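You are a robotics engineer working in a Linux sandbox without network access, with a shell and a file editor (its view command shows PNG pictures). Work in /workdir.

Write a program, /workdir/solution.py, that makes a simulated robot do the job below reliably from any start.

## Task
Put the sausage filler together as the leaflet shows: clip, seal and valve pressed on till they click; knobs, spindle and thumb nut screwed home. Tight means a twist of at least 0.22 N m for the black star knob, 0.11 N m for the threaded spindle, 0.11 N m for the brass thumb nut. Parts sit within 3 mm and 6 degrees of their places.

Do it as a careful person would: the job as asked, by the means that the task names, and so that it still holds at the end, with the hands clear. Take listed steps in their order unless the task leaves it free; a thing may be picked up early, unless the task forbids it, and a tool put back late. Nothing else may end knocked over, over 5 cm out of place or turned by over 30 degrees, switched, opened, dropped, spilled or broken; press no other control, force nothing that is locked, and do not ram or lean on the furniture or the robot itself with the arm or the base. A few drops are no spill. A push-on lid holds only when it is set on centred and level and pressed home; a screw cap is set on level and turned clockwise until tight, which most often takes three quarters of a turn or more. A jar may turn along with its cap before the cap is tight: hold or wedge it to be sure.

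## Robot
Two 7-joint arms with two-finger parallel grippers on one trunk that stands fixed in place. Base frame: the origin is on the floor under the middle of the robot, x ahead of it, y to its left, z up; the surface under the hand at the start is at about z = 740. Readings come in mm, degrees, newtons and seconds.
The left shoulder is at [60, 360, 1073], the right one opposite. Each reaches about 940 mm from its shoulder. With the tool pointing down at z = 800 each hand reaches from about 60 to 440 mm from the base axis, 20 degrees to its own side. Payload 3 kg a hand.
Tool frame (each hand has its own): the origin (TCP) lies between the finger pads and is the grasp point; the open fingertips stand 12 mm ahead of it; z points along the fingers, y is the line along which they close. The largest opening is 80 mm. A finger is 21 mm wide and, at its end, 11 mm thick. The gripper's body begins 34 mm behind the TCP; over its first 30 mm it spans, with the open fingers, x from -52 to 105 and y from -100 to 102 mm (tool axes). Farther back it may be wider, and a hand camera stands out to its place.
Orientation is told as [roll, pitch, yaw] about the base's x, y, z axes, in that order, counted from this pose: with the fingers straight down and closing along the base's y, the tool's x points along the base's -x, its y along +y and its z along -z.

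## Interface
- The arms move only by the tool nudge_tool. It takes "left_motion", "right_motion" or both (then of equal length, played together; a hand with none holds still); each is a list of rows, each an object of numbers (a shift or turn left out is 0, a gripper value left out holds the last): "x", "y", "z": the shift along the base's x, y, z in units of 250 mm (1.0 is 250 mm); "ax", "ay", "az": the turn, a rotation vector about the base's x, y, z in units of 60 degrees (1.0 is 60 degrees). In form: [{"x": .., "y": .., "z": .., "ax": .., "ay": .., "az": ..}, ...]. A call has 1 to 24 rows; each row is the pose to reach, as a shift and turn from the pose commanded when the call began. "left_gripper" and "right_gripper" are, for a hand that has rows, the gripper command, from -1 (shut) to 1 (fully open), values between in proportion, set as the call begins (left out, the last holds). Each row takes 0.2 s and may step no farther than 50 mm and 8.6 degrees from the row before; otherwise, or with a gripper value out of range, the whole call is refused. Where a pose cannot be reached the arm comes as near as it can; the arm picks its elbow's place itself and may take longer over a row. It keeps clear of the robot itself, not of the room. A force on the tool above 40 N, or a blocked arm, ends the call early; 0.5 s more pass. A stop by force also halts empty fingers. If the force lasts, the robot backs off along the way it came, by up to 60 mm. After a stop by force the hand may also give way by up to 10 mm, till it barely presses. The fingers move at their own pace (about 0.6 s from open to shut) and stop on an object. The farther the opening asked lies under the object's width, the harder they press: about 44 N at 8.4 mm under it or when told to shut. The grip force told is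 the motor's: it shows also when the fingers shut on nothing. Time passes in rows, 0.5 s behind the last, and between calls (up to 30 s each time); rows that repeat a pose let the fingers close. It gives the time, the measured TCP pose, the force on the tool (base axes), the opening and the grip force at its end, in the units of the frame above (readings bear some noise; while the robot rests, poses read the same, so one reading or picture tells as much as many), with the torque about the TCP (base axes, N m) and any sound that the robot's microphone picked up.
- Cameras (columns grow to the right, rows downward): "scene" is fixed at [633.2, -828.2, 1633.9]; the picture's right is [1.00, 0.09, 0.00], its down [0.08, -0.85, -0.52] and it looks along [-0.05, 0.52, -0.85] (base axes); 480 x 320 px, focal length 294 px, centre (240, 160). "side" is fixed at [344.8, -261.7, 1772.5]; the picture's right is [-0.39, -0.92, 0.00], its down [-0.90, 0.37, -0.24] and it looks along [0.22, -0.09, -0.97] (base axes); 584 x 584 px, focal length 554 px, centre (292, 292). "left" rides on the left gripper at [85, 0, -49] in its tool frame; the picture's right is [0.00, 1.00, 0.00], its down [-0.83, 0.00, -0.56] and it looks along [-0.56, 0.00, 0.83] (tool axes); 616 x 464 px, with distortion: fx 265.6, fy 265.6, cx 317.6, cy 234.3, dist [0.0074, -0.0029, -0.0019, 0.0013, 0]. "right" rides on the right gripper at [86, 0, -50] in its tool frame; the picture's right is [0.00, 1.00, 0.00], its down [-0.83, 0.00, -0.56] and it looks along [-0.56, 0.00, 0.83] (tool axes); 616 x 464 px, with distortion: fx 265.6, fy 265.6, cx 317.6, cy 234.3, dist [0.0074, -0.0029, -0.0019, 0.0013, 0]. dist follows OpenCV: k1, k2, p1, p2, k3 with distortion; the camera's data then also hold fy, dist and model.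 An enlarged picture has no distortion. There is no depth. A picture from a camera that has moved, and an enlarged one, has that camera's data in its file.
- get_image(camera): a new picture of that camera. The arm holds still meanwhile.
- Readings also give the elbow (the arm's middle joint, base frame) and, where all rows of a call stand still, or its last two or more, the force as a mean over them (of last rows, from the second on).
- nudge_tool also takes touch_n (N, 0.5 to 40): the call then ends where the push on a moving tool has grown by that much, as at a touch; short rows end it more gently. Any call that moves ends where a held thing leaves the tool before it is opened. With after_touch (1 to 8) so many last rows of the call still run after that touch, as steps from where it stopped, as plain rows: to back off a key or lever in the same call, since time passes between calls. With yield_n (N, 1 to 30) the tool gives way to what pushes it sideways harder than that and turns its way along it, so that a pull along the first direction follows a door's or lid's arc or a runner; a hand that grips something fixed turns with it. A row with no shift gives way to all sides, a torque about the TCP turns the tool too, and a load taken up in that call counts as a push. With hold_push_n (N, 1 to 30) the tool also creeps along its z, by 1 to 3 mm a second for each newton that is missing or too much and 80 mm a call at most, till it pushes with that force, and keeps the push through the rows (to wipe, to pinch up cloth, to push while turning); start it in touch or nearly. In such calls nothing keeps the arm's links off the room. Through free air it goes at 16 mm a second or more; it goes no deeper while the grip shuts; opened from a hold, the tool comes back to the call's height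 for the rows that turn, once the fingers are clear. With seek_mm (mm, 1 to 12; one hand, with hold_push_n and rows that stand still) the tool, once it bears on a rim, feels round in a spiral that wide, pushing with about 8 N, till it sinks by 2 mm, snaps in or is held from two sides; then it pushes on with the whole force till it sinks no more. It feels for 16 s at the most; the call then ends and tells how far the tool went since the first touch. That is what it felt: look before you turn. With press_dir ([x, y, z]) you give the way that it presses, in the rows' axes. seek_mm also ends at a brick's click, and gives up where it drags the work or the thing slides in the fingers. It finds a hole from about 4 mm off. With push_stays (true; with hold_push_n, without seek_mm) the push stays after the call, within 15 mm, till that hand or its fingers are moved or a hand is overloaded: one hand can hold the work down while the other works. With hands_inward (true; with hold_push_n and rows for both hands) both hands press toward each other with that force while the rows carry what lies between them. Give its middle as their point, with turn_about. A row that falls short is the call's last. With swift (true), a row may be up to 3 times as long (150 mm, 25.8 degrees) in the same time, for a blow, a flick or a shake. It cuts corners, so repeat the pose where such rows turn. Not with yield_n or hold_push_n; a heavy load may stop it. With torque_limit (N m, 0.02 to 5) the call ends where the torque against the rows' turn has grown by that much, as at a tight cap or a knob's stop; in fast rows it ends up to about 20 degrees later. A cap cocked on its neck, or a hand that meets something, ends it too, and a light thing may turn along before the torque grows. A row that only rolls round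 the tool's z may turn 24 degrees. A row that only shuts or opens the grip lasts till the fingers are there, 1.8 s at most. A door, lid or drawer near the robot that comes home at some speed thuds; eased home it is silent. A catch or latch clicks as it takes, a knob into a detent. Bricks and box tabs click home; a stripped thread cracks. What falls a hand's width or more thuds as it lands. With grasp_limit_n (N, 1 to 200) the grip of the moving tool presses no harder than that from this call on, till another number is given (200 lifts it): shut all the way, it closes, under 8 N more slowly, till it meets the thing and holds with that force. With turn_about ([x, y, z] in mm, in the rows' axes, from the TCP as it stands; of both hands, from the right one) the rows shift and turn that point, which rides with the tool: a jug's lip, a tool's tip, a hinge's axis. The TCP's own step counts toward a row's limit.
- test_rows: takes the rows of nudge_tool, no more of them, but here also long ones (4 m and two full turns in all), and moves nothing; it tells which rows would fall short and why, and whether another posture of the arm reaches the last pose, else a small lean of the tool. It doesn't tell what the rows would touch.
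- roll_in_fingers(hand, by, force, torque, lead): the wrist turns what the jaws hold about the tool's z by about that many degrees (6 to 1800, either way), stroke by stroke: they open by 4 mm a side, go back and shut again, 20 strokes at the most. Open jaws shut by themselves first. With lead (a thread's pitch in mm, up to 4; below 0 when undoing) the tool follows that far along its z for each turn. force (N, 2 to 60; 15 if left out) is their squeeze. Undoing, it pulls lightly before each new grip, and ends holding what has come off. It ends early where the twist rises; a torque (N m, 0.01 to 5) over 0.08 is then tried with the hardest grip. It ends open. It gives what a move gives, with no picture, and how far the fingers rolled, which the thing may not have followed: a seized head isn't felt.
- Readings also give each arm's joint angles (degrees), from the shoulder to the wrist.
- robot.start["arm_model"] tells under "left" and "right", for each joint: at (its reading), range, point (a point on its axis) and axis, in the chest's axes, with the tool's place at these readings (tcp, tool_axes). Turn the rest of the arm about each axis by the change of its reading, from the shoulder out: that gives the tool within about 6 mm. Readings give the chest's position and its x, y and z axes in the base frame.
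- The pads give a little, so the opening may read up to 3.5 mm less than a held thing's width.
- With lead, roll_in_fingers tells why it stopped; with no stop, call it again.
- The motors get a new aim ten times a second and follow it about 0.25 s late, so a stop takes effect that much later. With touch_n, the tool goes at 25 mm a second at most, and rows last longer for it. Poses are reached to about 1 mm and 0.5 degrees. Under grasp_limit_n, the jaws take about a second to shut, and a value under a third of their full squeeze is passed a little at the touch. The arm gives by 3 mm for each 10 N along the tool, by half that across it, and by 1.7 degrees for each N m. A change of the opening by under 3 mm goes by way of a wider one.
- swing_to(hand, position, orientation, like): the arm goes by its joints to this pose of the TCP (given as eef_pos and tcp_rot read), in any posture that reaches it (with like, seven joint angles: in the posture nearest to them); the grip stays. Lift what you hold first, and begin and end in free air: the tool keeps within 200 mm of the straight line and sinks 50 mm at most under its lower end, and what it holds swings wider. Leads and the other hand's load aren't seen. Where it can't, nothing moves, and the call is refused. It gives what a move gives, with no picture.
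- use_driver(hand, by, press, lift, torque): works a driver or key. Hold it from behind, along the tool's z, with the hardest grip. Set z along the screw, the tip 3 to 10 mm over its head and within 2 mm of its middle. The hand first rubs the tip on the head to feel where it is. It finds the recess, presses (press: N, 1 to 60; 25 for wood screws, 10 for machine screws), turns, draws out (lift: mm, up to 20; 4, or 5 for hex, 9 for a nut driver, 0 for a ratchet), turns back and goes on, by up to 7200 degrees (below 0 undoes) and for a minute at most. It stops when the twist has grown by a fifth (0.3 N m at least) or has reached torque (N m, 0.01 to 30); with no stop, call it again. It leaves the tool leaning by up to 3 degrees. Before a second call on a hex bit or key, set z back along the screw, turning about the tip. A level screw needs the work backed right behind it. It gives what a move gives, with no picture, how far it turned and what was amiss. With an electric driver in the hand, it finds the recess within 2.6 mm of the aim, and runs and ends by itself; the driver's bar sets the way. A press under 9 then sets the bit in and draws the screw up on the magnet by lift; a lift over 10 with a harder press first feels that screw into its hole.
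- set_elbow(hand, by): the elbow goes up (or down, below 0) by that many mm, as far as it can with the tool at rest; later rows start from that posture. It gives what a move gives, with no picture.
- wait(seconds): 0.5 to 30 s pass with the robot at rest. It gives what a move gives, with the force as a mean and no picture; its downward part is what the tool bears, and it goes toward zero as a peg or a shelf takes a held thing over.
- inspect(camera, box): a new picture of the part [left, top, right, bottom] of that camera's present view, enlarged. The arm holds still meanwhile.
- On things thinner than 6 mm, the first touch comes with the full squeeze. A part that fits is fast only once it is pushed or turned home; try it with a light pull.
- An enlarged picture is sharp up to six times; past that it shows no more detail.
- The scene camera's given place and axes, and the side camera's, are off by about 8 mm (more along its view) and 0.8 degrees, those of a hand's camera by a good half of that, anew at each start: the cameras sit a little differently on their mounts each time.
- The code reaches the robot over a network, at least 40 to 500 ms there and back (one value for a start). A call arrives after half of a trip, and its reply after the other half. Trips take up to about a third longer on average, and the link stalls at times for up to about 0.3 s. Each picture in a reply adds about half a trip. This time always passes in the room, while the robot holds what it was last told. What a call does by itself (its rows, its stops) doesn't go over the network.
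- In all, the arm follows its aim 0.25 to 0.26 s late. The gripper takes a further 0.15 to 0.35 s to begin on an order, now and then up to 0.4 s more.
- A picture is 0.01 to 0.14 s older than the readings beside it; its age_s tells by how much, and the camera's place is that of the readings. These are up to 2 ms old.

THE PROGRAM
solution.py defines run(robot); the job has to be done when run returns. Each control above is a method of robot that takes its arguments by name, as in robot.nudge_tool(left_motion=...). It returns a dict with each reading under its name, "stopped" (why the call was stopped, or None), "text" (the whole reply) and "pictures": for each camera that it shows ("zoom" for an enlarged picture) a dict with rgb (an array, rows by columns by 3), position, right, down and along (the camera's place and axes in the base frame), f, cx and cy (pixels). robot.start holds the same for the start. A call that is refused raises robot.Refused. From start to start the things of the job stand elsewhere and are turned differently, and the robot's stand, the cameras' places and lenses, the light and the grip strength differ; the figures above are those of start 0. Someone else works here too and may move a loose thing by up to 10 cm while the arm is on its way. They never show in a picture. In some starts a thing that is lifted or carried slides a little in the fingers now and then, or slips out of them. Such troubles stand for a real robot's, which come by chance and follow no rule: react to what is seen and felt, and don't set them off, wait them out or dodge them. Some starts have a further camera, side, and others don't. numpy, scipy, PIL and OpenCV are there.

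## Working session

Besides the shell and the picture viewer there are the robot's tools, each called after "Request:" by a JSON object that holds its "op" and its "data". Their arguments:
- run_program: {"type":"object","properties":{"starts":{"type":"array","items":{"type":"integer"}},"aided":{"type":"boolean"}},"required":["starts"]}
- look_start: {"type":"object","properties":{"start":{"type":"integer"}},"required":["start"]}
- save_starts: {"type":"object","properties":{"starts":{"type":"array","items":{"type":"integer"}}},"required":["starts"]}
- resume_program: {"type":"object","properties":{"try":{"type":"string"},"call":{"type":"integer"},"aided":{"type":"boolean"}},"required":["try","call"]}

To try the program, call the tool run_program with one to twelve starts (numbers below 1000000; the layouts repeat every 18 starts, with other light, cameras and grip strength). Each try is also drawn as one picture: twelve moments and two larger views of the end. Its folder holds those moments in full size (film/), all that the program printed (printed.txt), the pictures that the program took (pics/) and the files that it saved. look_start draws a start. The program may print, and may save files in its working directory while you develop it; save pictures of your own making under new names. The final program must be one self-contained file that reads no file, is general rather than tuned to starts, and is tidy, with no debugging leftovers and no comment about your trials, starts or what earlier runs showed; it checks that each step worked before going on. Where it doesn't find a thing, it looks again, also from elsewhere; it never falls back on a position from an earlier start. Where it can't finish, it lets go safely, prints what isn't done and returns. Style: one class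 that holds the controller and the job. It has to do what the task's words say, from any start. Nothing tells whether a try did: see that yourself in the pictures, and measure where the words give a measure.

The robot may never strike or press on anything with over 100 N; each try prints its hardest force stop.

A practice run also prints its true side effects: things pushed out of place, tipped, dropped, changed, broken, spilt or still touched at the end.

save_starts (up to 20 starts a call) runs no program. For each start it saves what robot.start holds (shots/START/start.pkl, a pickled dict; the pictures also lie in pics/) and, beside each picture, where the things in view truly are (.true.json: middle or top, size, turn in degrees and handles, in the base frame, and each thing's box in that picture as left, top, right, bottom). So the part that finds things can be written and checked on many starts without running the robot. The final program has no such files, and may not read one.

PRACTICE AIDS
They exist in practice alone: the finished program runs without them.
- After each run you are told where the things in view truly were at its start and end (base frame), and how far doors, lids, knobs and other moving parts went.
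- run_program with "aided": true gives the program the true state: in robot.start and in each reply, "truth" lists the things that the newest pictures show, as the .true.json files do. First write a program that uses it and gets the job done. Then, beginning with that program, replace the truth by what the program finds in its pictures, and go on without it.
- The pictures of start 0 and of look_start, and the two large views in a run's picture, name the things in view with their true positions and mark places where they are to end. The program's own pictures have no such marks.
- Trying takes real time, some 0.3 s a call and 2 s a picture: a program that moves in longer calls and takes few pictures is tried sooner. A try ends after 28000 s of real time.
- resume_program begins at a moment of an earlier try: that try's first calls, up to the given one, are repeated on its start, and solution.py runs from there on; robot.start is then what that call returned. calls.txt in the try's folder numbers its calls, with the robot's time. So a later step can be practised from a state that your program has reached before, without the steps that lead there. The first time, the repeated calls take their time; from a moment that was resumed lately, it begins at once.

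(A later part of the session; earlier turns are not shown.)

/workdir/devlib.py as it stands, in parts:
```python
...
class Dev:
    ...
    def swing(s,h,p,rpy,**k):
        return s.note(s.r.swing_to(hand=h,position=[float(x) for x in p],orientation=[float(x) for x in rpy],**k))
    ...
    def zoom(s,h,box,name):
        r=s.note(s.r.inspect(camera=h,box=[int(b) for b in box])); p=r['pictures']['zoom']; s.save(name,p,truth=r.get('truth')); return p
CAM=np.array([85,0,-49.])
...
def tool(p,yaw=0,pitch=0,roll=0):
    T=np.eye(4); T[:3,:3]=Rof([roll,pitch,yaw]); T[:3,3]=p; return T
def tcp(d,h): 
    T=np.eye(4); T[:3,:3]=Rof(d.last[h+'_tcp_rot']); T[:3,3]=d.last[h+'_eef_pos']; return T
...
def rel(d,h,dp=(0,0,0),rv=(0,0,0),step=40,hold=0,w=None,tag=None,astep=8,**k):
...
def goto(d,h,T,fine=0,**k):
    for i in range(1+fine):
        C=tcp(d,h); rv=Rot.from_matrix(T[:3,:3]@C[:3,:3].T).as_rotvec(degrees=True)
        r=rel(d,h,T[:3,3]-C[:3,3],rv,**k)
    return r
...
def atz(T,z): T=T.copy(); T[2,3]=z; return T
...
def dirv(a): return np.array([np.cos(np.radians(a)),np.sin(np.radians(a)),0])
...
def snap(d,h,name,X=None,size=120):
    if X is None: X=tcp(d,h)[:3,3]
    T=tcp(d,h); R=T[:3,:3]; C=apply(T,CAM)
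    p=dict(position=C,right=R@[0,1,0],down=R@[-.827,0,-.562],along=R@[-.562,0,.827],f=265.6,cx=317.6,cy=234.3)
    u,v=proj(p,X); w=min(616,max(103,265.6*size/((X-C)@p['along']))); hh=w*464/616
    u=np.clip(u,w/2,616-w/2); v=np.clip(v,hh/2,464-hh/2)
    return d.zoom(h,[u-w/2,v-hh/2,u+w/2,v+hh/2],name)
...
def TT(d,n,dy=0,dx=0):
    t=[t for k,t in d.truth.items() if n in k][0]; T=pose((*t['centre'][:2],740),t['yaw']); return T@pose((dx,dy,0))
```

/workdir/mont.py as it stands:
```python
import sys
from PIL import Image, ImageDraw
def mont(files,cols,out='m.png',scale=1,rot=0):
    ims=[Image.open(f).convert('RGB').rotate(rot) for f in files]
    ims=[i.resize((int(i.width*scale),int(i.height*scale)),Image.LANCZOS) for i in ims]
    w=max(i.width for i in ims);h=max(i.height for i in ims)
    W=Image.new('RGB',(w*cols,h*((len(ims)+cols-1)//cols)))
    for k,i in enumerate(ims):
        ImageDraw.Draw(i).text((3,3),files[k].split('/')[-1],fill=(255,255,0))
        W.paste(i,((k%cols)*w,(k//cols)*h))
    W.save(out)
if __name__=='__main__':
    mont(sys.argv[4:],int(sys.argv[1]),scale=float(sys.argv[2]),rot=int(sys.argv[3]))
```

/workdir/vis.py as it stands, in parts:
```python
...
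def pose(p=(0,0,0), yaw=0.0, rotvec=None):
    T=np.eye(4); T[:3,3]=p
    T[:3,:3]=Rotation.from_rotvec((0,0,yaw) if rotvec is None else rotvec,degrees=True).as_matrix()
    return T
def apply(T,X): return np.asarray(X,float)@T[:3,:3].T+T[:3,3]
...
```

View /workdir/m.png

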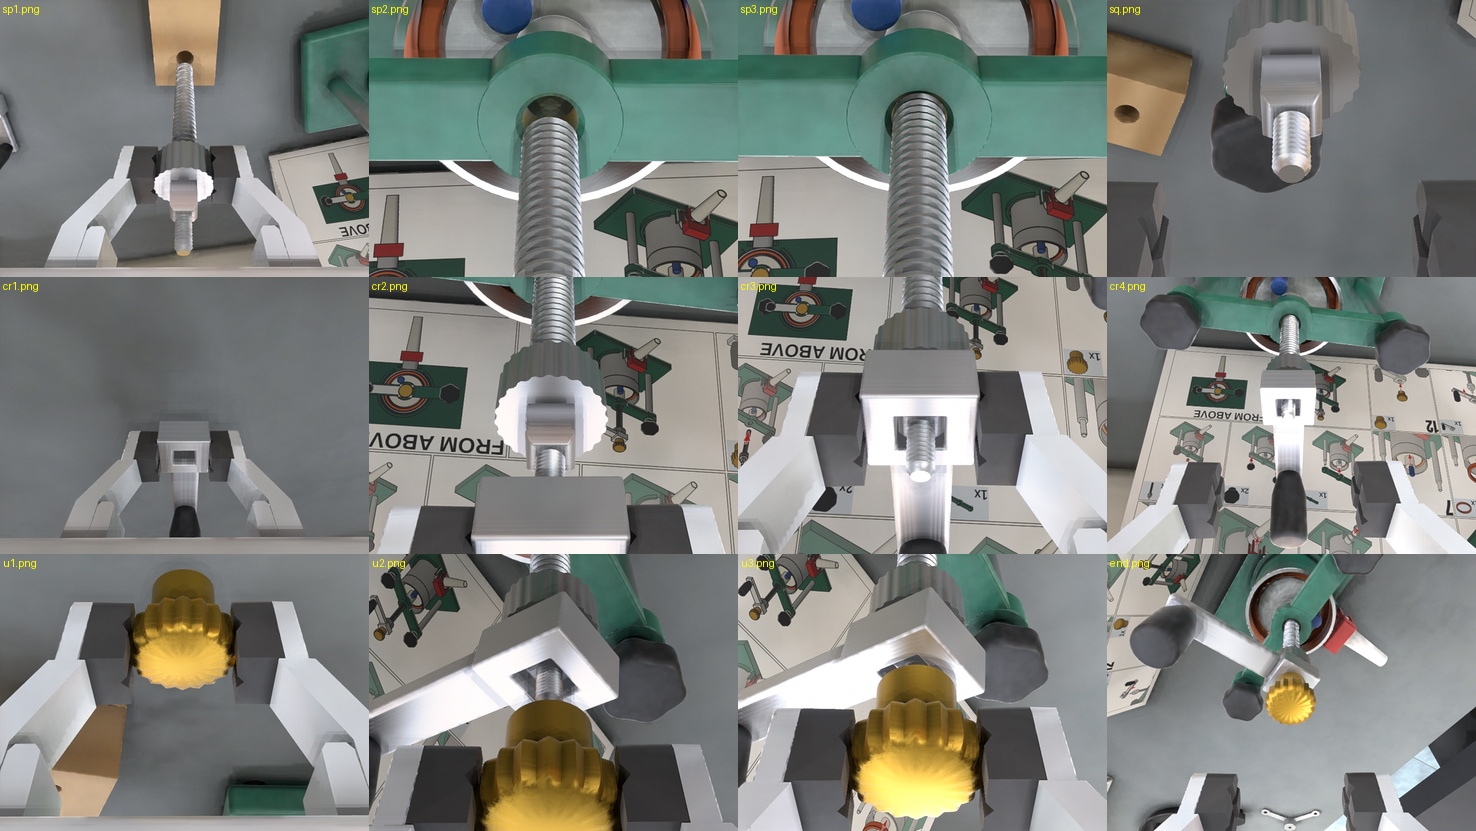

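```bash
cd /workdir && cat > lay.py <<'EOF'
import json,glob,numpy as np,cv2
from vis import pose,apply
def things(s):
    T={}
    for f in sorted(glob.glob(f'shots/{s}/pics/*.true.json')):
        for t in json.load(open(f))['things']: T[(t['name'],tuple(t['centre']))]=t
    return list(T.values())
if __name__=='__main__':
    tiles=[]; k=.36
    for s in range(18):
        im=np.full((int(850*k),int(1350*k),3),255,np.uint8)
        px=lambda P:np.int32(np.c_[(500-P[:,1])*k,(1050-P[:,0])*k])
        for y in(360,-360): cv2.circle(im,tuple(map(int,px(np.array([[60,y]]))[0])),int(800*k),(200,200,200))
        for t in things(s):
            n=t['name']; a,b,c=np.array(t['size'])/2
            if 'nozzle'==n.split()[-1]: a=c
            T=pose((*t['centre'][:2],0),t['yaw'])
            col=(0,0,0)
            for key,cc in dict(green=(0,130,0),red=(0,0,255),orange=(0,140,255),blue=(255,0,0),brass=(0,190,220),white=(180,180,180),barrel=(200,120,200),block=(60,110,160),spindle=(255,160,0),crank=(120,0,0),crown=(255,0,255)).items():
                if key in n: col=cc; break
            if any(w in n for w in('seal','piston','knob','nut','valve','threaded')): cv2.circle(im,tuple(map(int,px(T[None,:3,3])[0])),int(a*k),col,2)
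            else: cv2.polylines(im,[px(apply(T,[(a,b,0),(-a,b,0),(-a,-b,0),(a,-b,0)]))],True,col,2 if 'leaf' not in n else 1)
            if 'filler base' in n: cv2.polylines(im,[px(apply(T,[(0,0,0),(0,-180,0)]))],True,(0,0,255),1)
        cv2.putText(im,str(s),(5,20),0,.7,(0,0,0),2); im[-1]=0; im[:,-1]=0; tiles.append(im)
    cv2.imwrite('m.png',np.vstack([np.hstack(tiles[i:i+3]) for i in range(0,18,3)]))
    for s in range(18):
        print(s,{t['foot_top_z'][0] for t in things(s) if 'base' in t['name']},[(t['name'],t['centre'],t['size'],t['yaw']) for t in things(s) if 'leaf' in t['name'] or 'crown knob' in t['name'] or 'round' in t['name']])
EOF
python lay.py | cut -c1-260
```

```text
0 {740.0} [('black crown knob', [598.0, 215.0, 753.0], [33.0, 33.0, 26.0], -90.0)]
1 {740.0} [('black crown knob', [548.0, 265.0, 753.0], [33.0, 33.0, 26.0], -90.0), ('sausage filler leaflet', [872.0, -146.0, 873.0], [420.0, 193.0, 265.0], -86.0)]
2 {740.0} [('sausage filler leaflet', [1003.0, -93.0, 873.0], [420.0, 193.0, 265.0], -95.0)]
3 {740.0} [('black crown knob', [548.0, 315.0, 753.0], [33.0, 33.0, 26.0], -90.0), ('sausage filler leaflet', [905.0, -199.0, 873.0], [420.0, 193.0, 265.0], -82.0)]
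4 {740.0} [('black crown knob', [498.0, 315.0, 753.0], [33.0, 33.0, 26.0], -90.0)]
5 {740.0} [('black crown knob', [598.0, 315.0, 753.0], [33.0, 33.0, 26.0], -90.0)]
6 {740.0} [('black crown knob', [498.0, 315.0, 753.0], [33.0, 33.0, 26.0], -90.0)]
7 {740.0} []
8 {740.0} [('black crown knob', [498.0, 115.0, 753.0], [33.0, 33.0, 26.0], -90.0)]
9 {740.0} []
10 {740.0} [('sausage filler leaflet', [826.0, -176.0, 873.0], [420.0, 193.0, 265.0], -92.0), ('black crown knob', [448.0, 265.0, 753.0], [33.0, 33.0, 26.0], -90.0)]
11 {740.0} [('sausage filler leaflet', [879.0, -171.0, 873.0], [420.0, 193.0, 265.0], -89.0), ('black crown knob', [498.0, 315.0, 753.0], [33.0, 33.0, 26.0], -90.0)]
12 {740.0} [('black crown knob', [448.0, 315.0, 753.0], [33.0, 33.0, 26.0], -90.0), ('sausage filler leaflet', [801.0, -222.0, 873.0], [420.0, 193.0, 265.0], -86.0)]
13 {740.0} [('black crown knob', [598.0, 315.0, 753.0], [33.0, 33.0, 26.0], -90.0)]
14 {740.0} []
15 {740.0} [('black crown knob', [598.0, 315.0, 753.0], [33.0, 33.0, 26.0], -90.0)]
16 {740.0} []
17 {740.0} []
```

View /workdir/m.png

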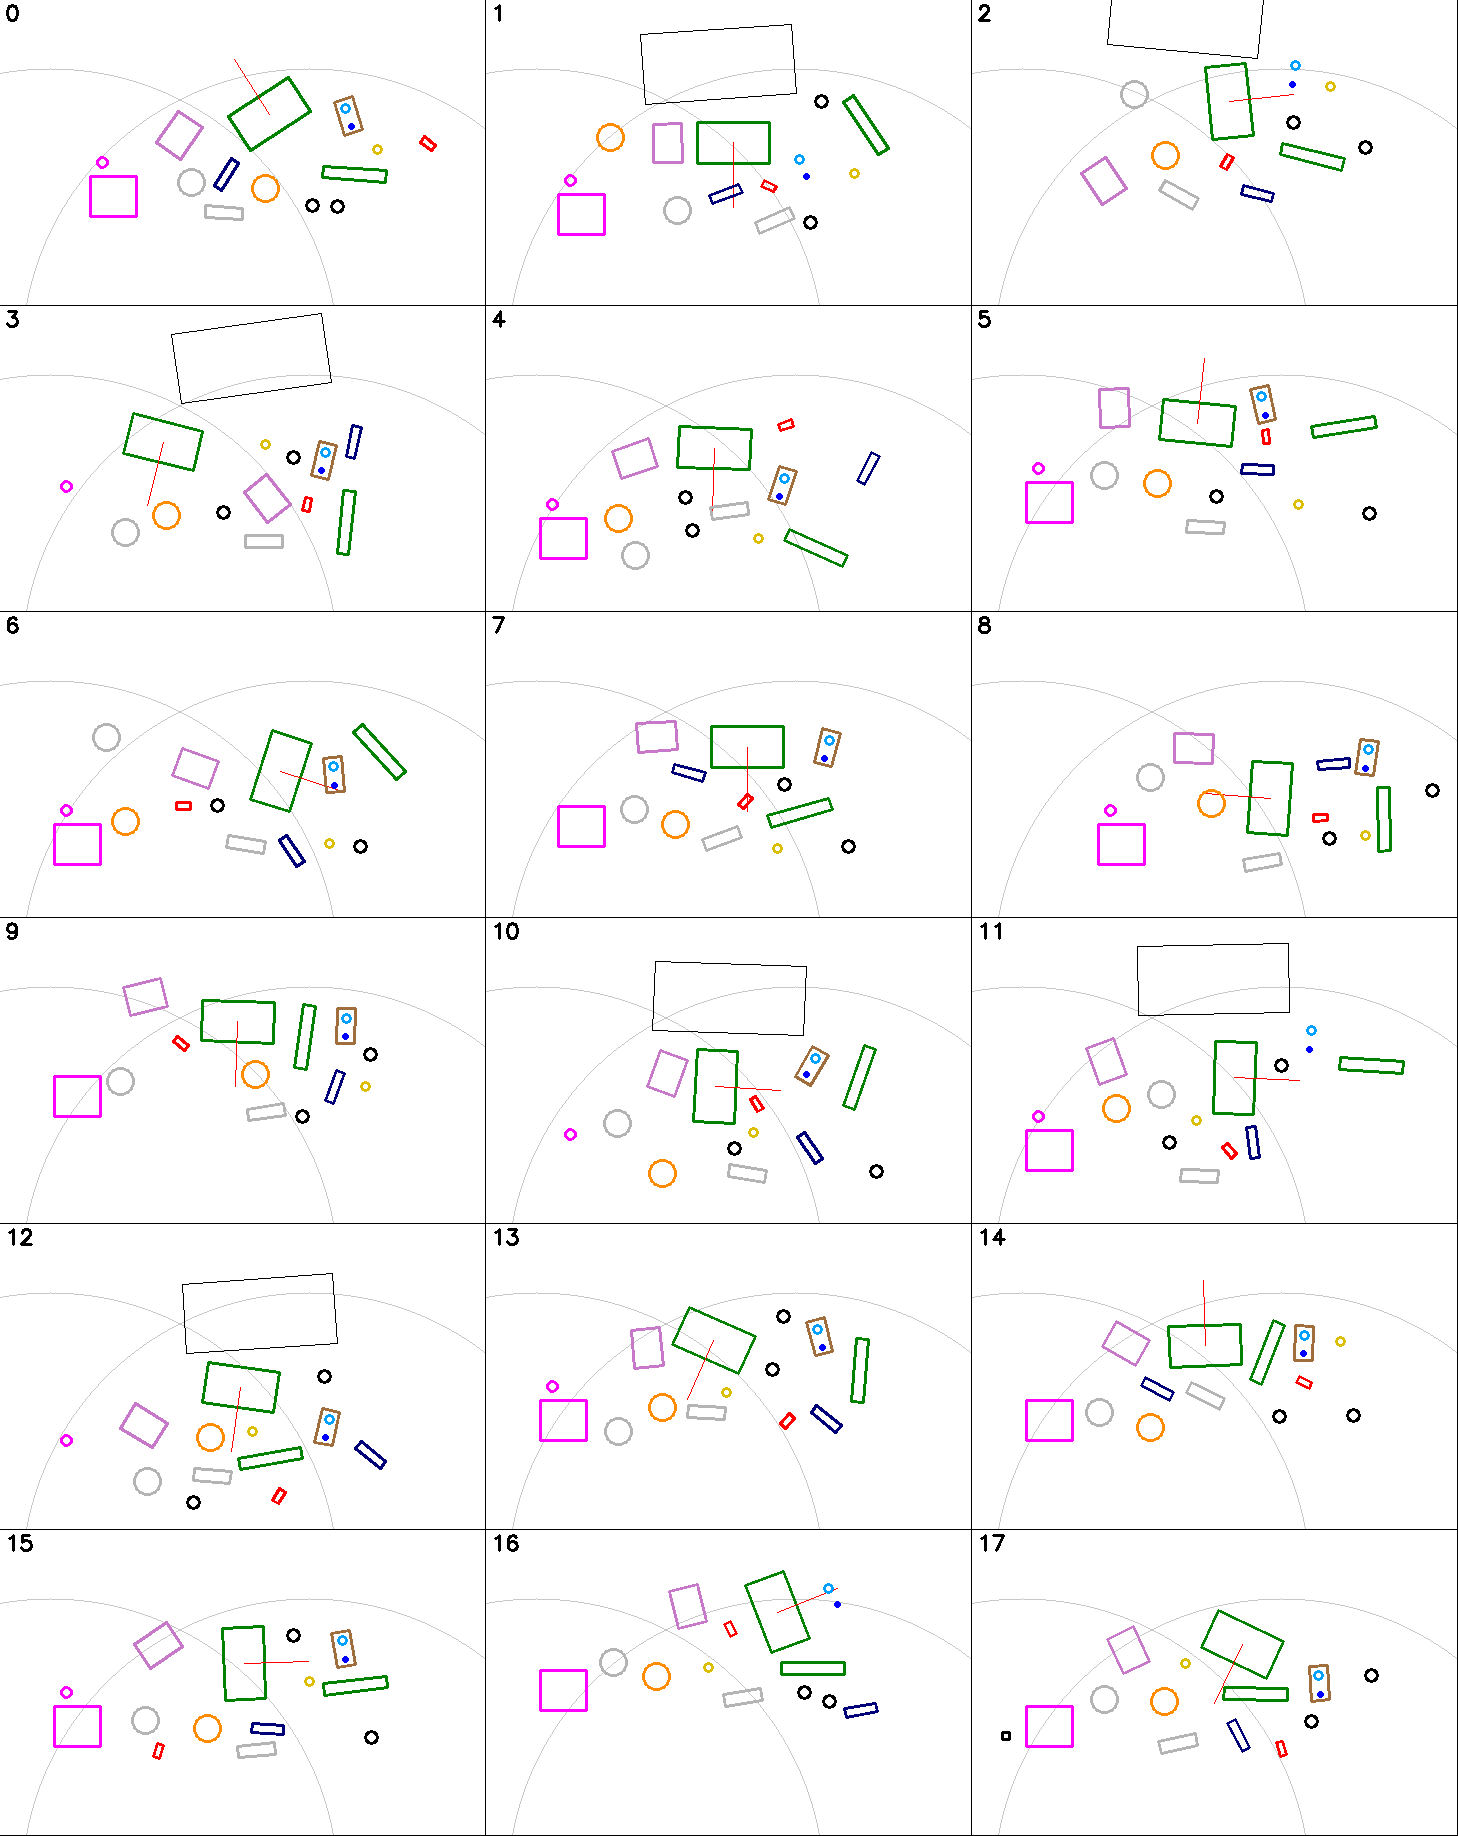

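```bash
cd /workdir && cat > solution.py <<'EOF'
import sys; sys.path.insert(0,'/workdir')
from devlib import *
import time
def run(robot):
    t0=time.time(); d=Dev(robot); h='right'
    d.swing('left',[250,700,1120],[0,0,30])
    seen={}
    for i,y in enumerate((-560,-250,60)):
        T=tool((560,y,1090),0,24)
        goto(d,h,T,w=80)
        p=d.zoom(h,[0,0,616,464],f'wide{i}'); 
        r=pickle.load(open(f'wide{i}.pkl','rb'))
        for t in r['truth']:
            c=np.array(t['centre']); key=(t['name'],tuple(c))
            if key in seen or (abs(c[1]-y)>155 and not (i==0 and c[1]<y) and not (i==2 and c[1]>y)) or c[1]>330 or 'leaf' in t['name'] or 'valve' in t['name'] or 'threaded' in t['name']: continue
            seen[key]=1; snap(d,h,'z%02d_%s'%(len(seen),t['name'].replace(' ','_')),c,size=max(t['size'])*1.5+70)
    print(time.time()-t0, t0%1000)
EOF
python -c "
from devlib import *
print(tool((0,0,0),0,24)[:3,:3])"
```

```text
[[-0.91  0.   -0.41]
 [ 0.    1.    0.  ]
 [ 0.41  0.   -0.91]]
```

Request:
{"op": "run_program", "data": {"starts": [108,109,110,111], "aided": true}}

```text
start 108: the program ran to its end; ended at 15 s after 22 calls; force stops 0; side effects: none; picture: runs/024_start108/film.png
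truly, at the start (base frame, mm): green filler base middle [733.0, -249.0, 819.0], turned 123.0 degrees; filled steel barrel middle [674.0, 1.0, 790.0], turned 55.0 degrees; white nozzle middle [459.0, -122.0, 754.0], turned 86.0 degrees; white piston middle [543.0, -32.0, 760.0], turned 107.0 degrees; green bridge bar middle [566.0, -485.0, 747.0], turned -94.0 degrees; crank middle [565.0, -130.0, 762.0], turned 148.0 degrees; red nozzle clip middle [651.0, -690.0, 764.0], turned 53.0 degrees; orange seal ring middle [527.0, -239.0, 744.0], turned -3.0 degrees; blue air valve middle [699.0, -477.0, 781.0], turned -73.0 degrees; black star knob middle [478.0, -369.0, 753.0], turned 171.0 degrees; black star knob middle [475.0, -437.0, 753.0], turned 156.0 degrees; threaded spindle middle [749.0, -462.0, 803.0], turned -73.0 degrees; brass thumb nut middle [636.0, -548.0, 751.0], turned -14.0 degrees; three-armed crown middle [503.0, 185.0, 749.0], turned -90.0 degrees; spindle block middle [728.0, -468.0, 757.0], turned -73.0 degrees; black crown knob middle [598.0, 215.0, 753.0], turned -90.0 degrees
truly, at the end (base frame, mm): green filler base middle [733.0, -249.0, 819.0], turned 123.0 degrees; filled steel barrel middle [674.0, 1.0, 790.0], turned 55.0 degrees; white nozzle middle [459.0, -122.0, 754.0], turned 86.0 degrees; white piston middle [543.0, -32.0, 760.0], turned 107.0 degrees; green bridge bar middle [566.0, -485.0, 747.0], turned -94.0 degrees; crank middle [565.0, -130.0, 762.0], turned 148.0 degrees; red nozzle clip middle [651.0, -690.0, 764.0], turned 53.0 degrees; orange seal ring middle [527.0, -239.0, 744.0], turned -3.0 degrees; blue air valve middle [699.0, -477.0, 781.0], turned -73.0 degrees; black star knob middle [478.0, -369.0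, 753.0], turned 171.0 degrees; black star knob middle [475.0, -437.0, 753.0], turned 156.0 degrees; threaded spindle middle [749.0, -462.0, 803.0], turned -73.0 degrees; brass thumb nut middle [636.0, -548.0, 751.0], turned -14.0 degrees; black crown knob middle [598.0, 215.0, 753.0], turned -90.0 degrees; three-armed crown middle [503.0, 185.0, 749.0], turned -90.0 degrees; steel skewer middle [478.0, 305.0, 823.0], turned -90.0 degrees
20.342261791229248 587.1691465377808

start 109: the program ran to its end; ended at 16 s after 21 calls; force stops 0; side effects: none; picture: runs/024_start109/film.png
truly, at the start (base frame, mm): green filler base middle [653.0, -188.0, 819.0], turned -90.0 degrees; filled steel barrel middle [652.0, -5.0, 790.0], turned 91.0 degrees; white nozzle middle [438.0, -302.0, 754.0], turned 113.0 degrees; white piston middle [464.0, -33.0, 760.0], turned -129.0 degrees; green bridge bar middle [702.0, -555.0, 747.0], turned 34.0 degrees; crank middle [511.0, -166.0, 762.0], turned -69.0 degrees; red nozzle clip middle [533.0, -286.0, 764.0], turned -115.0 degrees; orange seal ring middle [668.0, 155.0, 744.0], turned 148.0 degrees; blue air valve middle [559.0, -390.0, 781.0], turned -67.0 degrees; black star knob middle [431.0, -401.0, 753.0], turned 155.0 degrees; black star knob middle [768.0, -433.0, 753.0], turned -156.0 degrees; threaded spindle middle [607.0, -370.0, 803.0], turned -67.0 degrees; brass thumb nut middle [567.0, -524.0, 751.0], turned -103.0 degrees; spindle block middle [587.0, -378.0, 757.0], turned -67.0 degrees; sausage filler leaflet middle [872.0, -146.0, 873.0], turned -86.0 degrees; black crown knob middle [548.0, 265.0, 753.0], turned -90.0 degrees
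truly, at the end (base frame, mm): green filler base middle [653.0, -188.0, 819.0], turned -90.0 degrees; filled steel barrel middle [652.0, -5.0, 790.0], turned 91.0 degrees; white nozzle middle [438.0, -302.0, 754.0], turned 113.0 degrees; white piston middle [464.0, -33.0, 760.0], turned -129.0 degrees; green bridge bar middle [702.0, -555.0, 747.0], turned 34.0 degrees; crank middle [511.0, -166.0, 762.0], turned -69.0 degrees; red nozzle clip middle [533.0, -286.0, 764.0], turned -115.0 degrees; orange seal ring middle [668.0, 155.0, 744.0], turned 148.0 degrees; blue air valve middle [559.0, -390.0, 781.0], turned -67.0 degrees; black star knob middle [431.0, -401.0, 753.0], turned 155.0 degrees; black star knob middle [768.0, -433.0, 753.0], turned -156.0 degrees; threaded spindle middle [607.0, -370.0, 803.0], turned -67.0 degrees; brass thumb nut middle [567.0, -524.0, 751.0], turned -103.0 degrees; black crown knob middle [548.0, 265.0, 753.0], turned -90.0 degrees; three-armed crown middle [453.0, 235.0, 749.0], turned -90.0 degrees; steel skewer middle [428.0, 355.0, 823.0], turned -90.0 degrees
20.584173679351807 587.1141536235809

start 110: the program ran to its end; ended at 14 s after 20 calls; force stops 0; side effects: none; picture: runs/024_start110/film.png
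truly, at the start (base frame, mm): green filler base middle [768.0, -214.0, 819.0], turned 6.0 degrees; filled steel barrel middle [547.0, 134.0, 790.0], turned 124.0 degrees; white nozzle middle [509.0, -75.0, 754.0], turned 60.0 degrees; white piston middle [788.0, 48.0, 760.0], turned 144.0 degrees; green bridge bar middle [615.0, -445.0, 747.0], turned -104.0 degrees; crank middle [512.0, -293.0, 762.0], turned -104.0 degrees; red nozzle clip middle [600.0, -208.0, 764.0], turned -31.0 degrees; orange seal ring middle [618.0, -38.0, 744.0], turned -31.0 degrees; blue air valve middle [816.0, -390.0, 781.0], turned -100.0 degrees; black star knob middle [641.0, -592.0, 753.0], turned 145.0 degrees; black star knob middle [709.0, -394.0, 753.0], turned 158.0 degrees; threaded spindle middle [867.0, -399.0, 803.0], turned -100.0 degrees; brass thumb nut middle [810.0, -496.0, 751.0], turned -141.0 degrees; three-armed crown middle [553.0, 285.0, 749.0], turned -90.0 degrees; black crown knob middle [648.0, 315.0, 753.0], turned -90.0 degrees
truly, at the end (base frame, mm): green filler base middle [768.0, -214.0, 819.0], turned 6.0 degrees; filled steel barrel middle [547.0, 134.0, 790.0], turned 124.0 degrees; white nozzle middle [509.0, -75.0, 754.0], turned 60.0 degrees; white piston middle [788.0, 48.0, 760.0], turned 144.0 degrees; green bridge bar middle [615.0, -445.0, 747.0], turned -104.0 degrees; crank middle [512.0, -293.0, 762.0], turned -104.0 degrees; red nozzle clip middle [600.0, -208.0, 764.0], turned -31.0 degrees; orange seal ring middle [618.0, -38.0, 744.0], turned -31.0 degrees; blue air valve middle [816.0, -390.0, 781.0], turned -100.0 degrees; black star knob middle [641.0, -592.0, 753.0], turned 145.0 degrees; black star knob middle [709.0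, -394.0, 753.0], turned 158.0 degrees; threaded spindle middle [867.0, -399.0, 803.0], turned -100.0 degrees; brass thumb nut middle [810.0, -496.0, 751.0], turned -141.0 degrees; three-armed crown middle [553.0, 285.0, 749.0], turned -90.0 degrees; black crown knob middle [648.0, 315.0, 753.0], turned -90.0 degrees; steel skewer middle [528.0, 405.0, 823.0], turned -90.0 degrees
18.244359254837036 588.2064738273621

start 111: the program ran to its end; ended at 13 s after 21 calls; force stops 0; side effects: none; picture: runs/024_start111/film.png
truly, at the start (base frame, mm): green filler base middle [671.0, 47.0, 819.0], turned -104.0 degrees; filled steel barrel middle [516.0, -242.0, 790.0], turned 128.0 degrees; white nozzle middle [397.0, -234.0, 754.0], turned 90.0 degrees; white piston middle [422.0, 152.0, 760.0], turned -160.0 degrees; green bridge bar middle [449.0, -462.0, 747.0], turned 174.0 degrees; crank middle [673.0, -483.0, 762.0], turned 168.0 degrees; red nozzle clip middle [499.0, -353.0, 764.0], turned 170.0 degrees; orange seal ring middle [467.0, 37.0, 744.0], turned 48.0 degrees; blue air valve middle [592.0, -394.0, 781.0], turned -103.0 degrees; black star knob middle [477.0, -121.0, 753.0], turned 94.0 degrees; black star knob middle [628.0, -315.0, 753.0], turned -177.0 degrees; threaded spindle middle [643.0, -405.0, 803.0], turned -103.0 degrees; brass thumb nut middle [664.0, -238.0, 751.0], turned -7.0 degrees; spindle block middle [621.0, -400.0, 757.0], turned -103.0 degrees; black crown knob middle [548.0, 315.0, 753.0], turned -90.0 degrees; skewer pan middle [613.0, 417.0, 821.0], turned -90.0 degrees
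truly, at the end (base frame, mm): green filler base middle [671.0, 47.0, 819.0], turned -104.0 degrees; filled steel barrel middle [516.0, -242.0, 790.0], turned 128.0 degrees; white nozzle middle [397.0, -234.0, 754.0], turned 90.0 degrees; white piston middle [422.0, 152.0, 760.0], turned -160.0 degrees; green bridge bar middle [449.0, -462.0, 747.0], turned 174.0 degrees; crank middle [673.0, -483.0, 762.0], turned 168.0 degrees; red nozzle clip middle [499.0, -353.0, 764.0], turned 170.0 degrees; orange seal ring middle [467.0, 37.0, 744.0], turned 48.0 degrees; blue air valve middle [592.0, -394.0, 781.0], turned -103.0 degrees; black star knob middle [477.0, -121.0, 753.0], turned 94.0 degrees; black star knob middle [628.0, -315.0, 753.0], turned -177.0 degrees; threaded spindle middle [643.0, -405.0, 803.0], turned -103.0 degrees; brass thumb nut middle [664.0, -238.0, 751.0], turned -7.0 degrees; steel skewer middle [428.0, 495.0, 823.0], turned -90.0 degrees; black crown knob middle [548.0, 315.0, 753.0], turned -90.0 degrees; three-armed crown middle [453.0, 285.0, 749.0], turned -90.0 degrees
18.588712692260742 589.1648681163788
```

```bash
cd /workdir; ls runs | tail -4; python mont.py 3 0.8 0 runs/02[4-7]*/wide?.png
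```

```text
024_start108
024_start109
024_start110
024_start111
```

View /workdir/m.png

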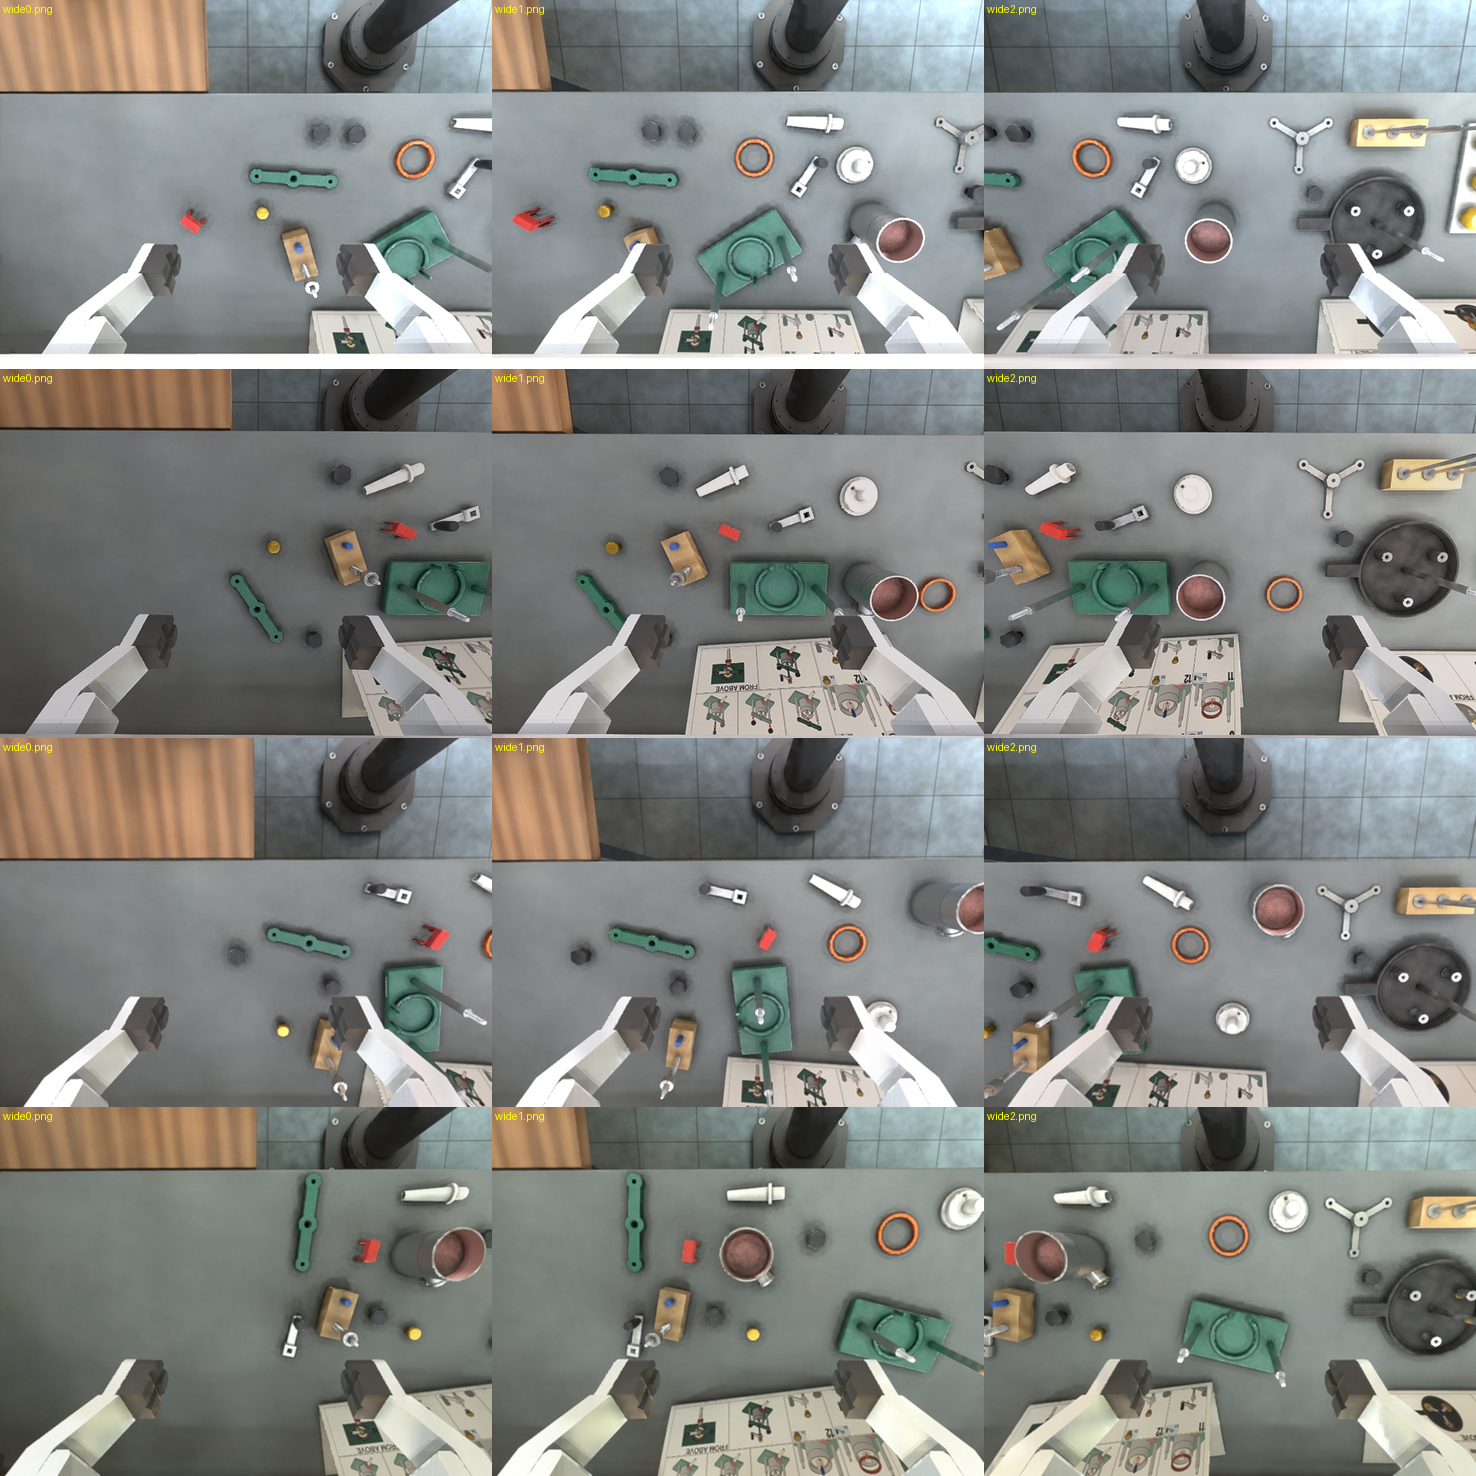

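```bash
cd /workdir && python mont.py 6 0.4 0 runs/024*/z*knob*.png runs/024*/z*crank*.png runs/024*/z*piston*.png runs/024*/z*barrel*.png runs/024*/z*block*.png
```

```text
(no output)
```

View /workdir/m.png

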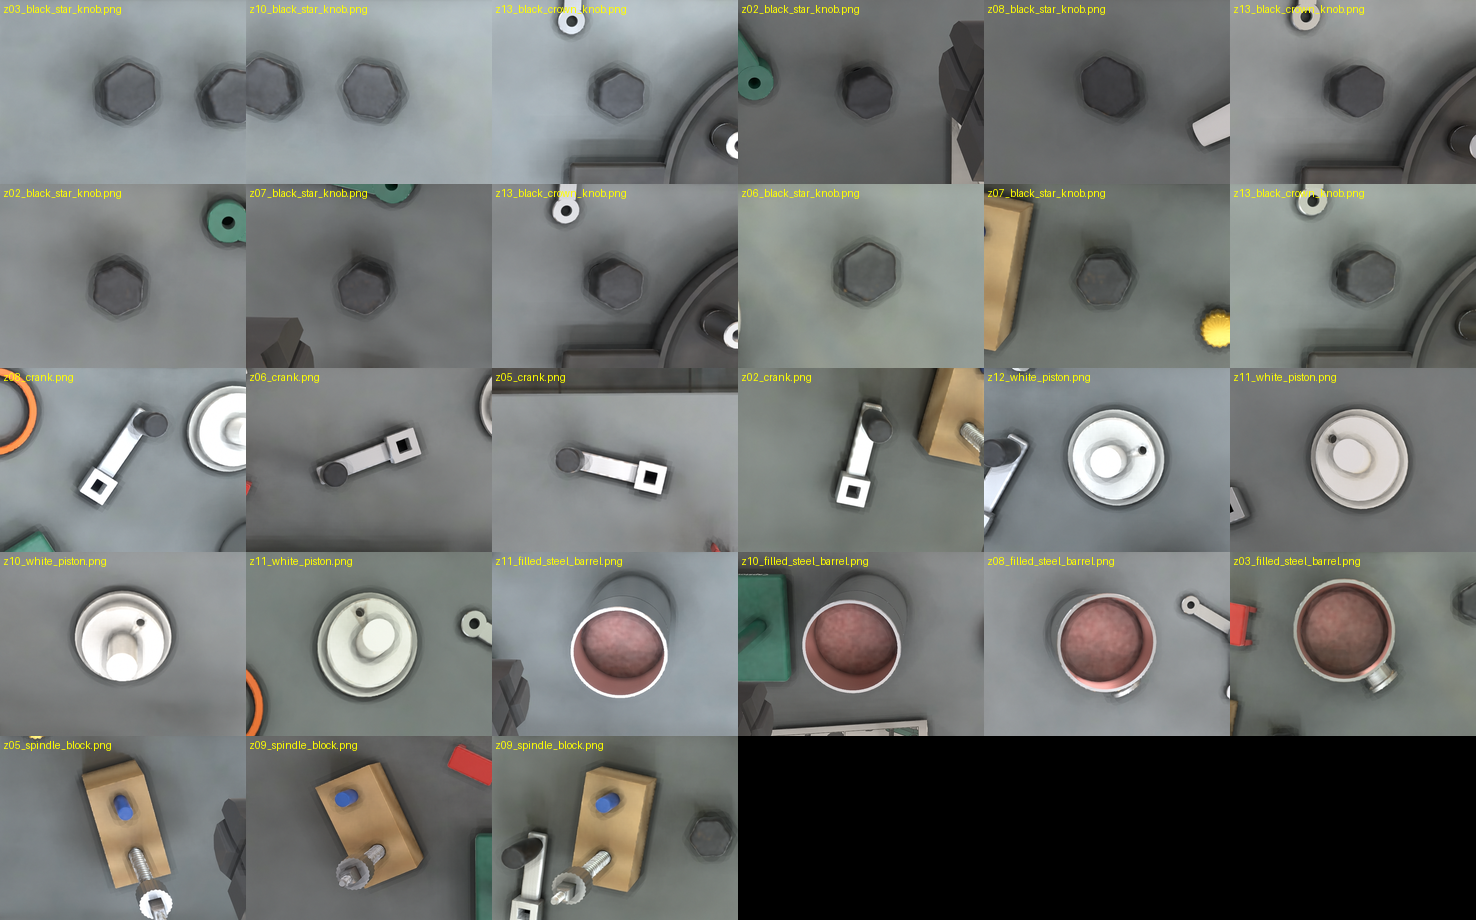

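```bash
cd /workdir && df -h . | tail -1; du -sh runs; python - <<'EOF'
import pickle,json
d=pickle.load(open('shots/4/start.pkl','rb'))
print([k for k in d])
print(json.dumps(d['arm_model']['right'])[:1500])
print([j['range'] for j in d['arm_model']['left']['joints']] if 'joints' in d['arm_model']['left'] else d['arm_model']['left']['range'])
print({k:v for k,v in d['pictures']['right'].items() if k!='rgb'})
p=pickle.load(open('runs/024_start108/wide0.pkl','rb')); print({k:v for k,v in p.items() if k not in('rgb','truth')})
EOF
cat runs/024_start108/pics/*_zoom.json | head -c 600; ls runs/024_start108/pics | head -5
```

```text
/dev/vda        252G  2.0G   80G   3% /
431M	runs
['stopped', 'text', 'time', 'left_eef_pos', 'left_tcp_rot', 'left_contact_force', 'left_torque', 'left_width', 'left_finger_force', 'left_joint angles', 'left_elbow', 'right_eef_pos', 'right_tcp_rot', 'right_contact_force', 'right_torque', 'right_width', 'right_finger_force', 'right_joint angles', 'right_elbow', 'chest position', 'chest axes', 'pictures']
{"position": [499.5, -561.9, 1170.0], "right": [-0.0018, 1.0, -0.0005], "down": [0.984, 0.0019, 0.1785], "along": [0.1785, -0.0002, -0.984], "f": 264.2, "cx": 319.3, "cy": 231.3, "age_s": 0.024}{"position": [499.5, -561.9, 1170.1], "right": [-0.0018, 1.0, -0.0005], "down": [0.984, 0.0019, 0.1785], "along": [0.1785, -0.0001, -0.984], "f": 782.0, "cx": 170.8, "cy": 250.5, "age_s": 0.032}{"position": [499.5, -561.8, 1170.1], "right": [-0.0019, 1.0, -0.0005], "down": [0.984, 0.002, 0.1785], "along": [0.1785, -0.0001, -0.984], "f": 1585.9, "cx": 792.6, "cy": -51.7, "age_s": 0.026}{"position": [499.000_left.json
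000_left.png
000_right.json
000_right.png
000_scene.jsonTraceback (most recent call last):
  File "<stdin>", line 4, in <module>
KeyError: 'arm_model'
```

```bash
cd /workdir && grep -l "range" runs/*/printed.txt; grep -h "range" runs/002_start0/printed.txt | cut -c1-2200 | head -3; cat shots/4/pics/000_right.json
```

```text
runs/002_start0/printed.txt
runs/016_start4/printed.txt
{'left': {'at': [40.17, 9.52, 5.17, 109.93, -0.98, 60.59, 45.77], 'range': [[-164.0, 164.0], [-99.0, 99.0], [-164.0, 164.0], [6.0, 174.0], [-164.0, 164.0], [-33.0, 179.0], [-209.0, 119.0]], 'point': [[60.0, 360.0, 0.0], [60.0, 360.0, 0.0], [99.9, 326.3, 311.7], [157.0, 268.3, 298.1], [419.7, 0.7, 181.4], [419.7, 0.7, 181.4], [481.1, -62.3, 74.4]], 'axis': [[0.0, 0.0, -1.0], [0.645, 0.7642, 0.0], [-0.1263, 0.1066, -0.9862], [0.7104, 0.7037, -0.0149], [-0.6079, 0.624, 0.491], [0.7163, 0.6978, -0.0001], [0.0001, 0.0, 1.0]], 'slides': [False, False, False, False, False, False, False], 'tcp': [481.1, -62.3, -25.6], 'tool_axes': [[-1.0, -0.0004, 0.0001], [-0.0004, 1.0, 0.0], [-0.0001, 0.0, -1.0]]}, 'right': {'at': [-28.09, -23.14, 1.99, 152.1, 1.07, 51.04, -26.97], 'range': [[-164.0, 164.0], [-99.0, 99.0], [-164.0, 164.0], [6.0, 174.0], [-164.0, 164.0], [-33.0, 179.0], [-209.0, 119.0]], 'point': [[60.0, -360.0, 0.0], [60.0, -360.0, 0.0], [-49.5, -301.5, 290.6], [18.7, -334.7, 323.0], [331.9, -491.9, 145.6], [331.9, -491.9, 145.6], [410.4, -531.7, 38.6]], 'axis': [[0.0, 0.0, 1.0], [0.4709, 0.8822, 0.0], [-0.3466, 0.185, 0.9196], [0.4424, 0.8967, -0.0137], [0.6934, -0.3516, -0.6289], [0.4529, 0.8916, 0.0009], [0.0003, 0.0008, -1.0]], 'slides': [False, False, False, False, False, False, False], 'tcp': [410.4, -531.6, -61.4], 'tool_axes': [[-1.0, -0.0008, -0.0003], [-0.0008, 1.0, 0.0008], [0.0003, 0.0008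, -1.0]]}}
[{'name': 'green filler base', 'centre': [733.0, -249.0, 819.0], 'size': [200.0, 113.0, 158.0], 'yaw': 123.0, 'tilt': 0, 'foot_top_z': [740.0, 898.0]}, {'name': 'filled steel barrel', 'centre': [674.0, 2.0, 790.0], 'size': [80.0, 106.0, 100.0], 'yaw': 55.0, 'tilt': 0, 'foot_top_z': [740.0, 840.0]}, {'name': 'white nozzle', 'centre': [459.0, -122.0, 754.0], 'size': [33.0, 33.0, 103.0], 'yaw': 86.0, 'tilt': 97, 'foot_top_z': [731.0, 776.0]}, {'name': 'white piston', 'centre': [543.0, -32.0, 760.0], 'size': [73.0, 73.0, 40.0], 'yaw': 107.0, 'tilt': 0, 'foot_top_z': [740.0, 780.0]}, {'name': 'green bridge bar', 'centre': [566.0, -485.0, 747.0], 'size': [176.0, 33.0, 14.0], 'yaw': -94.0, 'tilt': 0, 'foot_top_z': [740.0, 754.0]}, {'name': 'crank', 'centre': [565.0, -129.0, 762.0], 'size': [88.0, 24.0, 45.0], 'yaw': 148.0, 'tilt': 0, 'foot_top_z': [740.0, 785.0]}, {'name': 'red nozzle clip', 'centre': [651.0, -690.0, 764.0], 'size': [38.0, 18.0, 48.0], 'yaw': 53.0, 'tilt': 0, 'foot_top_z': [740.0, 788.0]}, {'name': 'orange seal ring', 'centre': [527.0, -238.0, 744.0], 'size': [73.0, 73.0, 9.0], 'yaw': -3.0, 'tilt': 0, 'foot_top_z': [740.0, 749.0]}, {'name': 'blue air valve', 'centre': [699.0, -477.0, 781.0], 'size': [12.0, 12.0, 30.0], 'yaw': -73.0, 'tilt': 0, 'foot_top_z': [766.0, 796.0]}, {'name': 'black star knob', 'centre': [479.0, -369.0, 753.0], 'size': [35.0, 35.0, 26.0], 'yaw': 171.0, 'tilt': 0, 'foot_top_z': [740.0, 766.0]}, {'name': 'black star knob', 'centre': [476.0, -437.0, 753.0], 'size': [35.0, 35.0, 26.0], 'yaw': 156.0, 'tilt': 0, 'foot_top_z': [740.0, 766.0]}, {'name': 'threaded spindle', 'centre': [749.0, -461.0, 803.0], 'size': [23.0, 23.0, 118.0], 'yaw': -73.0, 'tilt': 0, 'foot_top_z': [744.0, 861.0]}, {'name': 'brass thumb nut', 'centre': [636.0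, -548.0, 751.0], 'size': [25.0, 25.0, 22.0], 'yaw': -14.0, 'tilt': 0, 'foot_top_z': [740.0, 762.0]}, {'name': 'three-armed crown', 'centre': [503.0, 185.0, 749.0], 'size': [126.0, 111.0, 18.0], 'yaw': -90.0, 'tilt': 0, 'foot_top_z': [740.0, 758.0]}, {'name': 'spindle block', 'centre': [728.0, -468.0, 757.0], 'size': [50.0, 96.0, 34.0], 'yaw': -73.0, 'tilt': 0, 'foot_top_z': [740.0, 774.0]}, {'name': 'black 
{"position": [460.5, -356.4, 1122.4], "right": [-0.0011, 1.0, 0.0013], "down": [0.8269, 0.0002, 0.5623], "along": [0.5623, 0.0017, -0.8269], "f": 265.6, "cx": 317.6, "cy": 234.3, "fy": 265.6, "dist": [0.0074, -0.0029, -0.0019, 0.0013, 0], "model": "radial", "age_s": 0.096}
```

```bash
cd /workdir && cat > solution.py <<'EOF'
import sys; sys.path.insert(0,'/workdir')
from devlib import *
def save(d,name,box=(0,0,616,464)):
    h='right'; r=d.r.inspect(camera=h,box=list(box)); p=r['pictures']['zoom']
    d.save(name,p,truth=r.get('truth'),tool=tcp(d,h),width=d.last[h+'_width'])
def run(robot):
    d=Dev(robot); h='right'; S=np.array([60,-360.])
    d.swing('left',[250,700,1120],[0,0,30])
    for i,y in enumerate((-640,-440,-240,-40,160)):
        th=np.degrees(np.arctan2(y+360-130,530)); T=tool((0,0,0),th-75,24); T[:3,3]=np.array([590,y,1190])-T[:3,:3]@CAM
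        goto(d,h,T,w=80); save(d,f'wide{i}')
    B=TT(d,'filler base',-5.5); X=apply(B,(0,0,60)); th=np.degrees(np.arctan2(*(B[:2,3]-S)[::-1]))
    for i,(t,pitch,el) in enumerate(((-80,0,62),(0,0,62),(90,25,75),(175,25,85),(175,-10,55))):
        T=tool((0,0,0),th+t,pitch); C=X+260*(np.array([0,0,np.sin(np.radians(el))])-dirv(th+t)*np.cos(np.radians(el))); T[:3,3]=C-T[:3,:3]@CAM
        T[2,3]=max(T[2,3],960)
        if i==0: goto(d,h,atz(T,1090))
        goto(d,h,T); save(d,f'cal{i}'); 
        snap(d,h,f'calz{i}',X,230)
    rel(d,h,hold=4,w=0); save(d,'shut')
EOF
```

```text
(no output)
```

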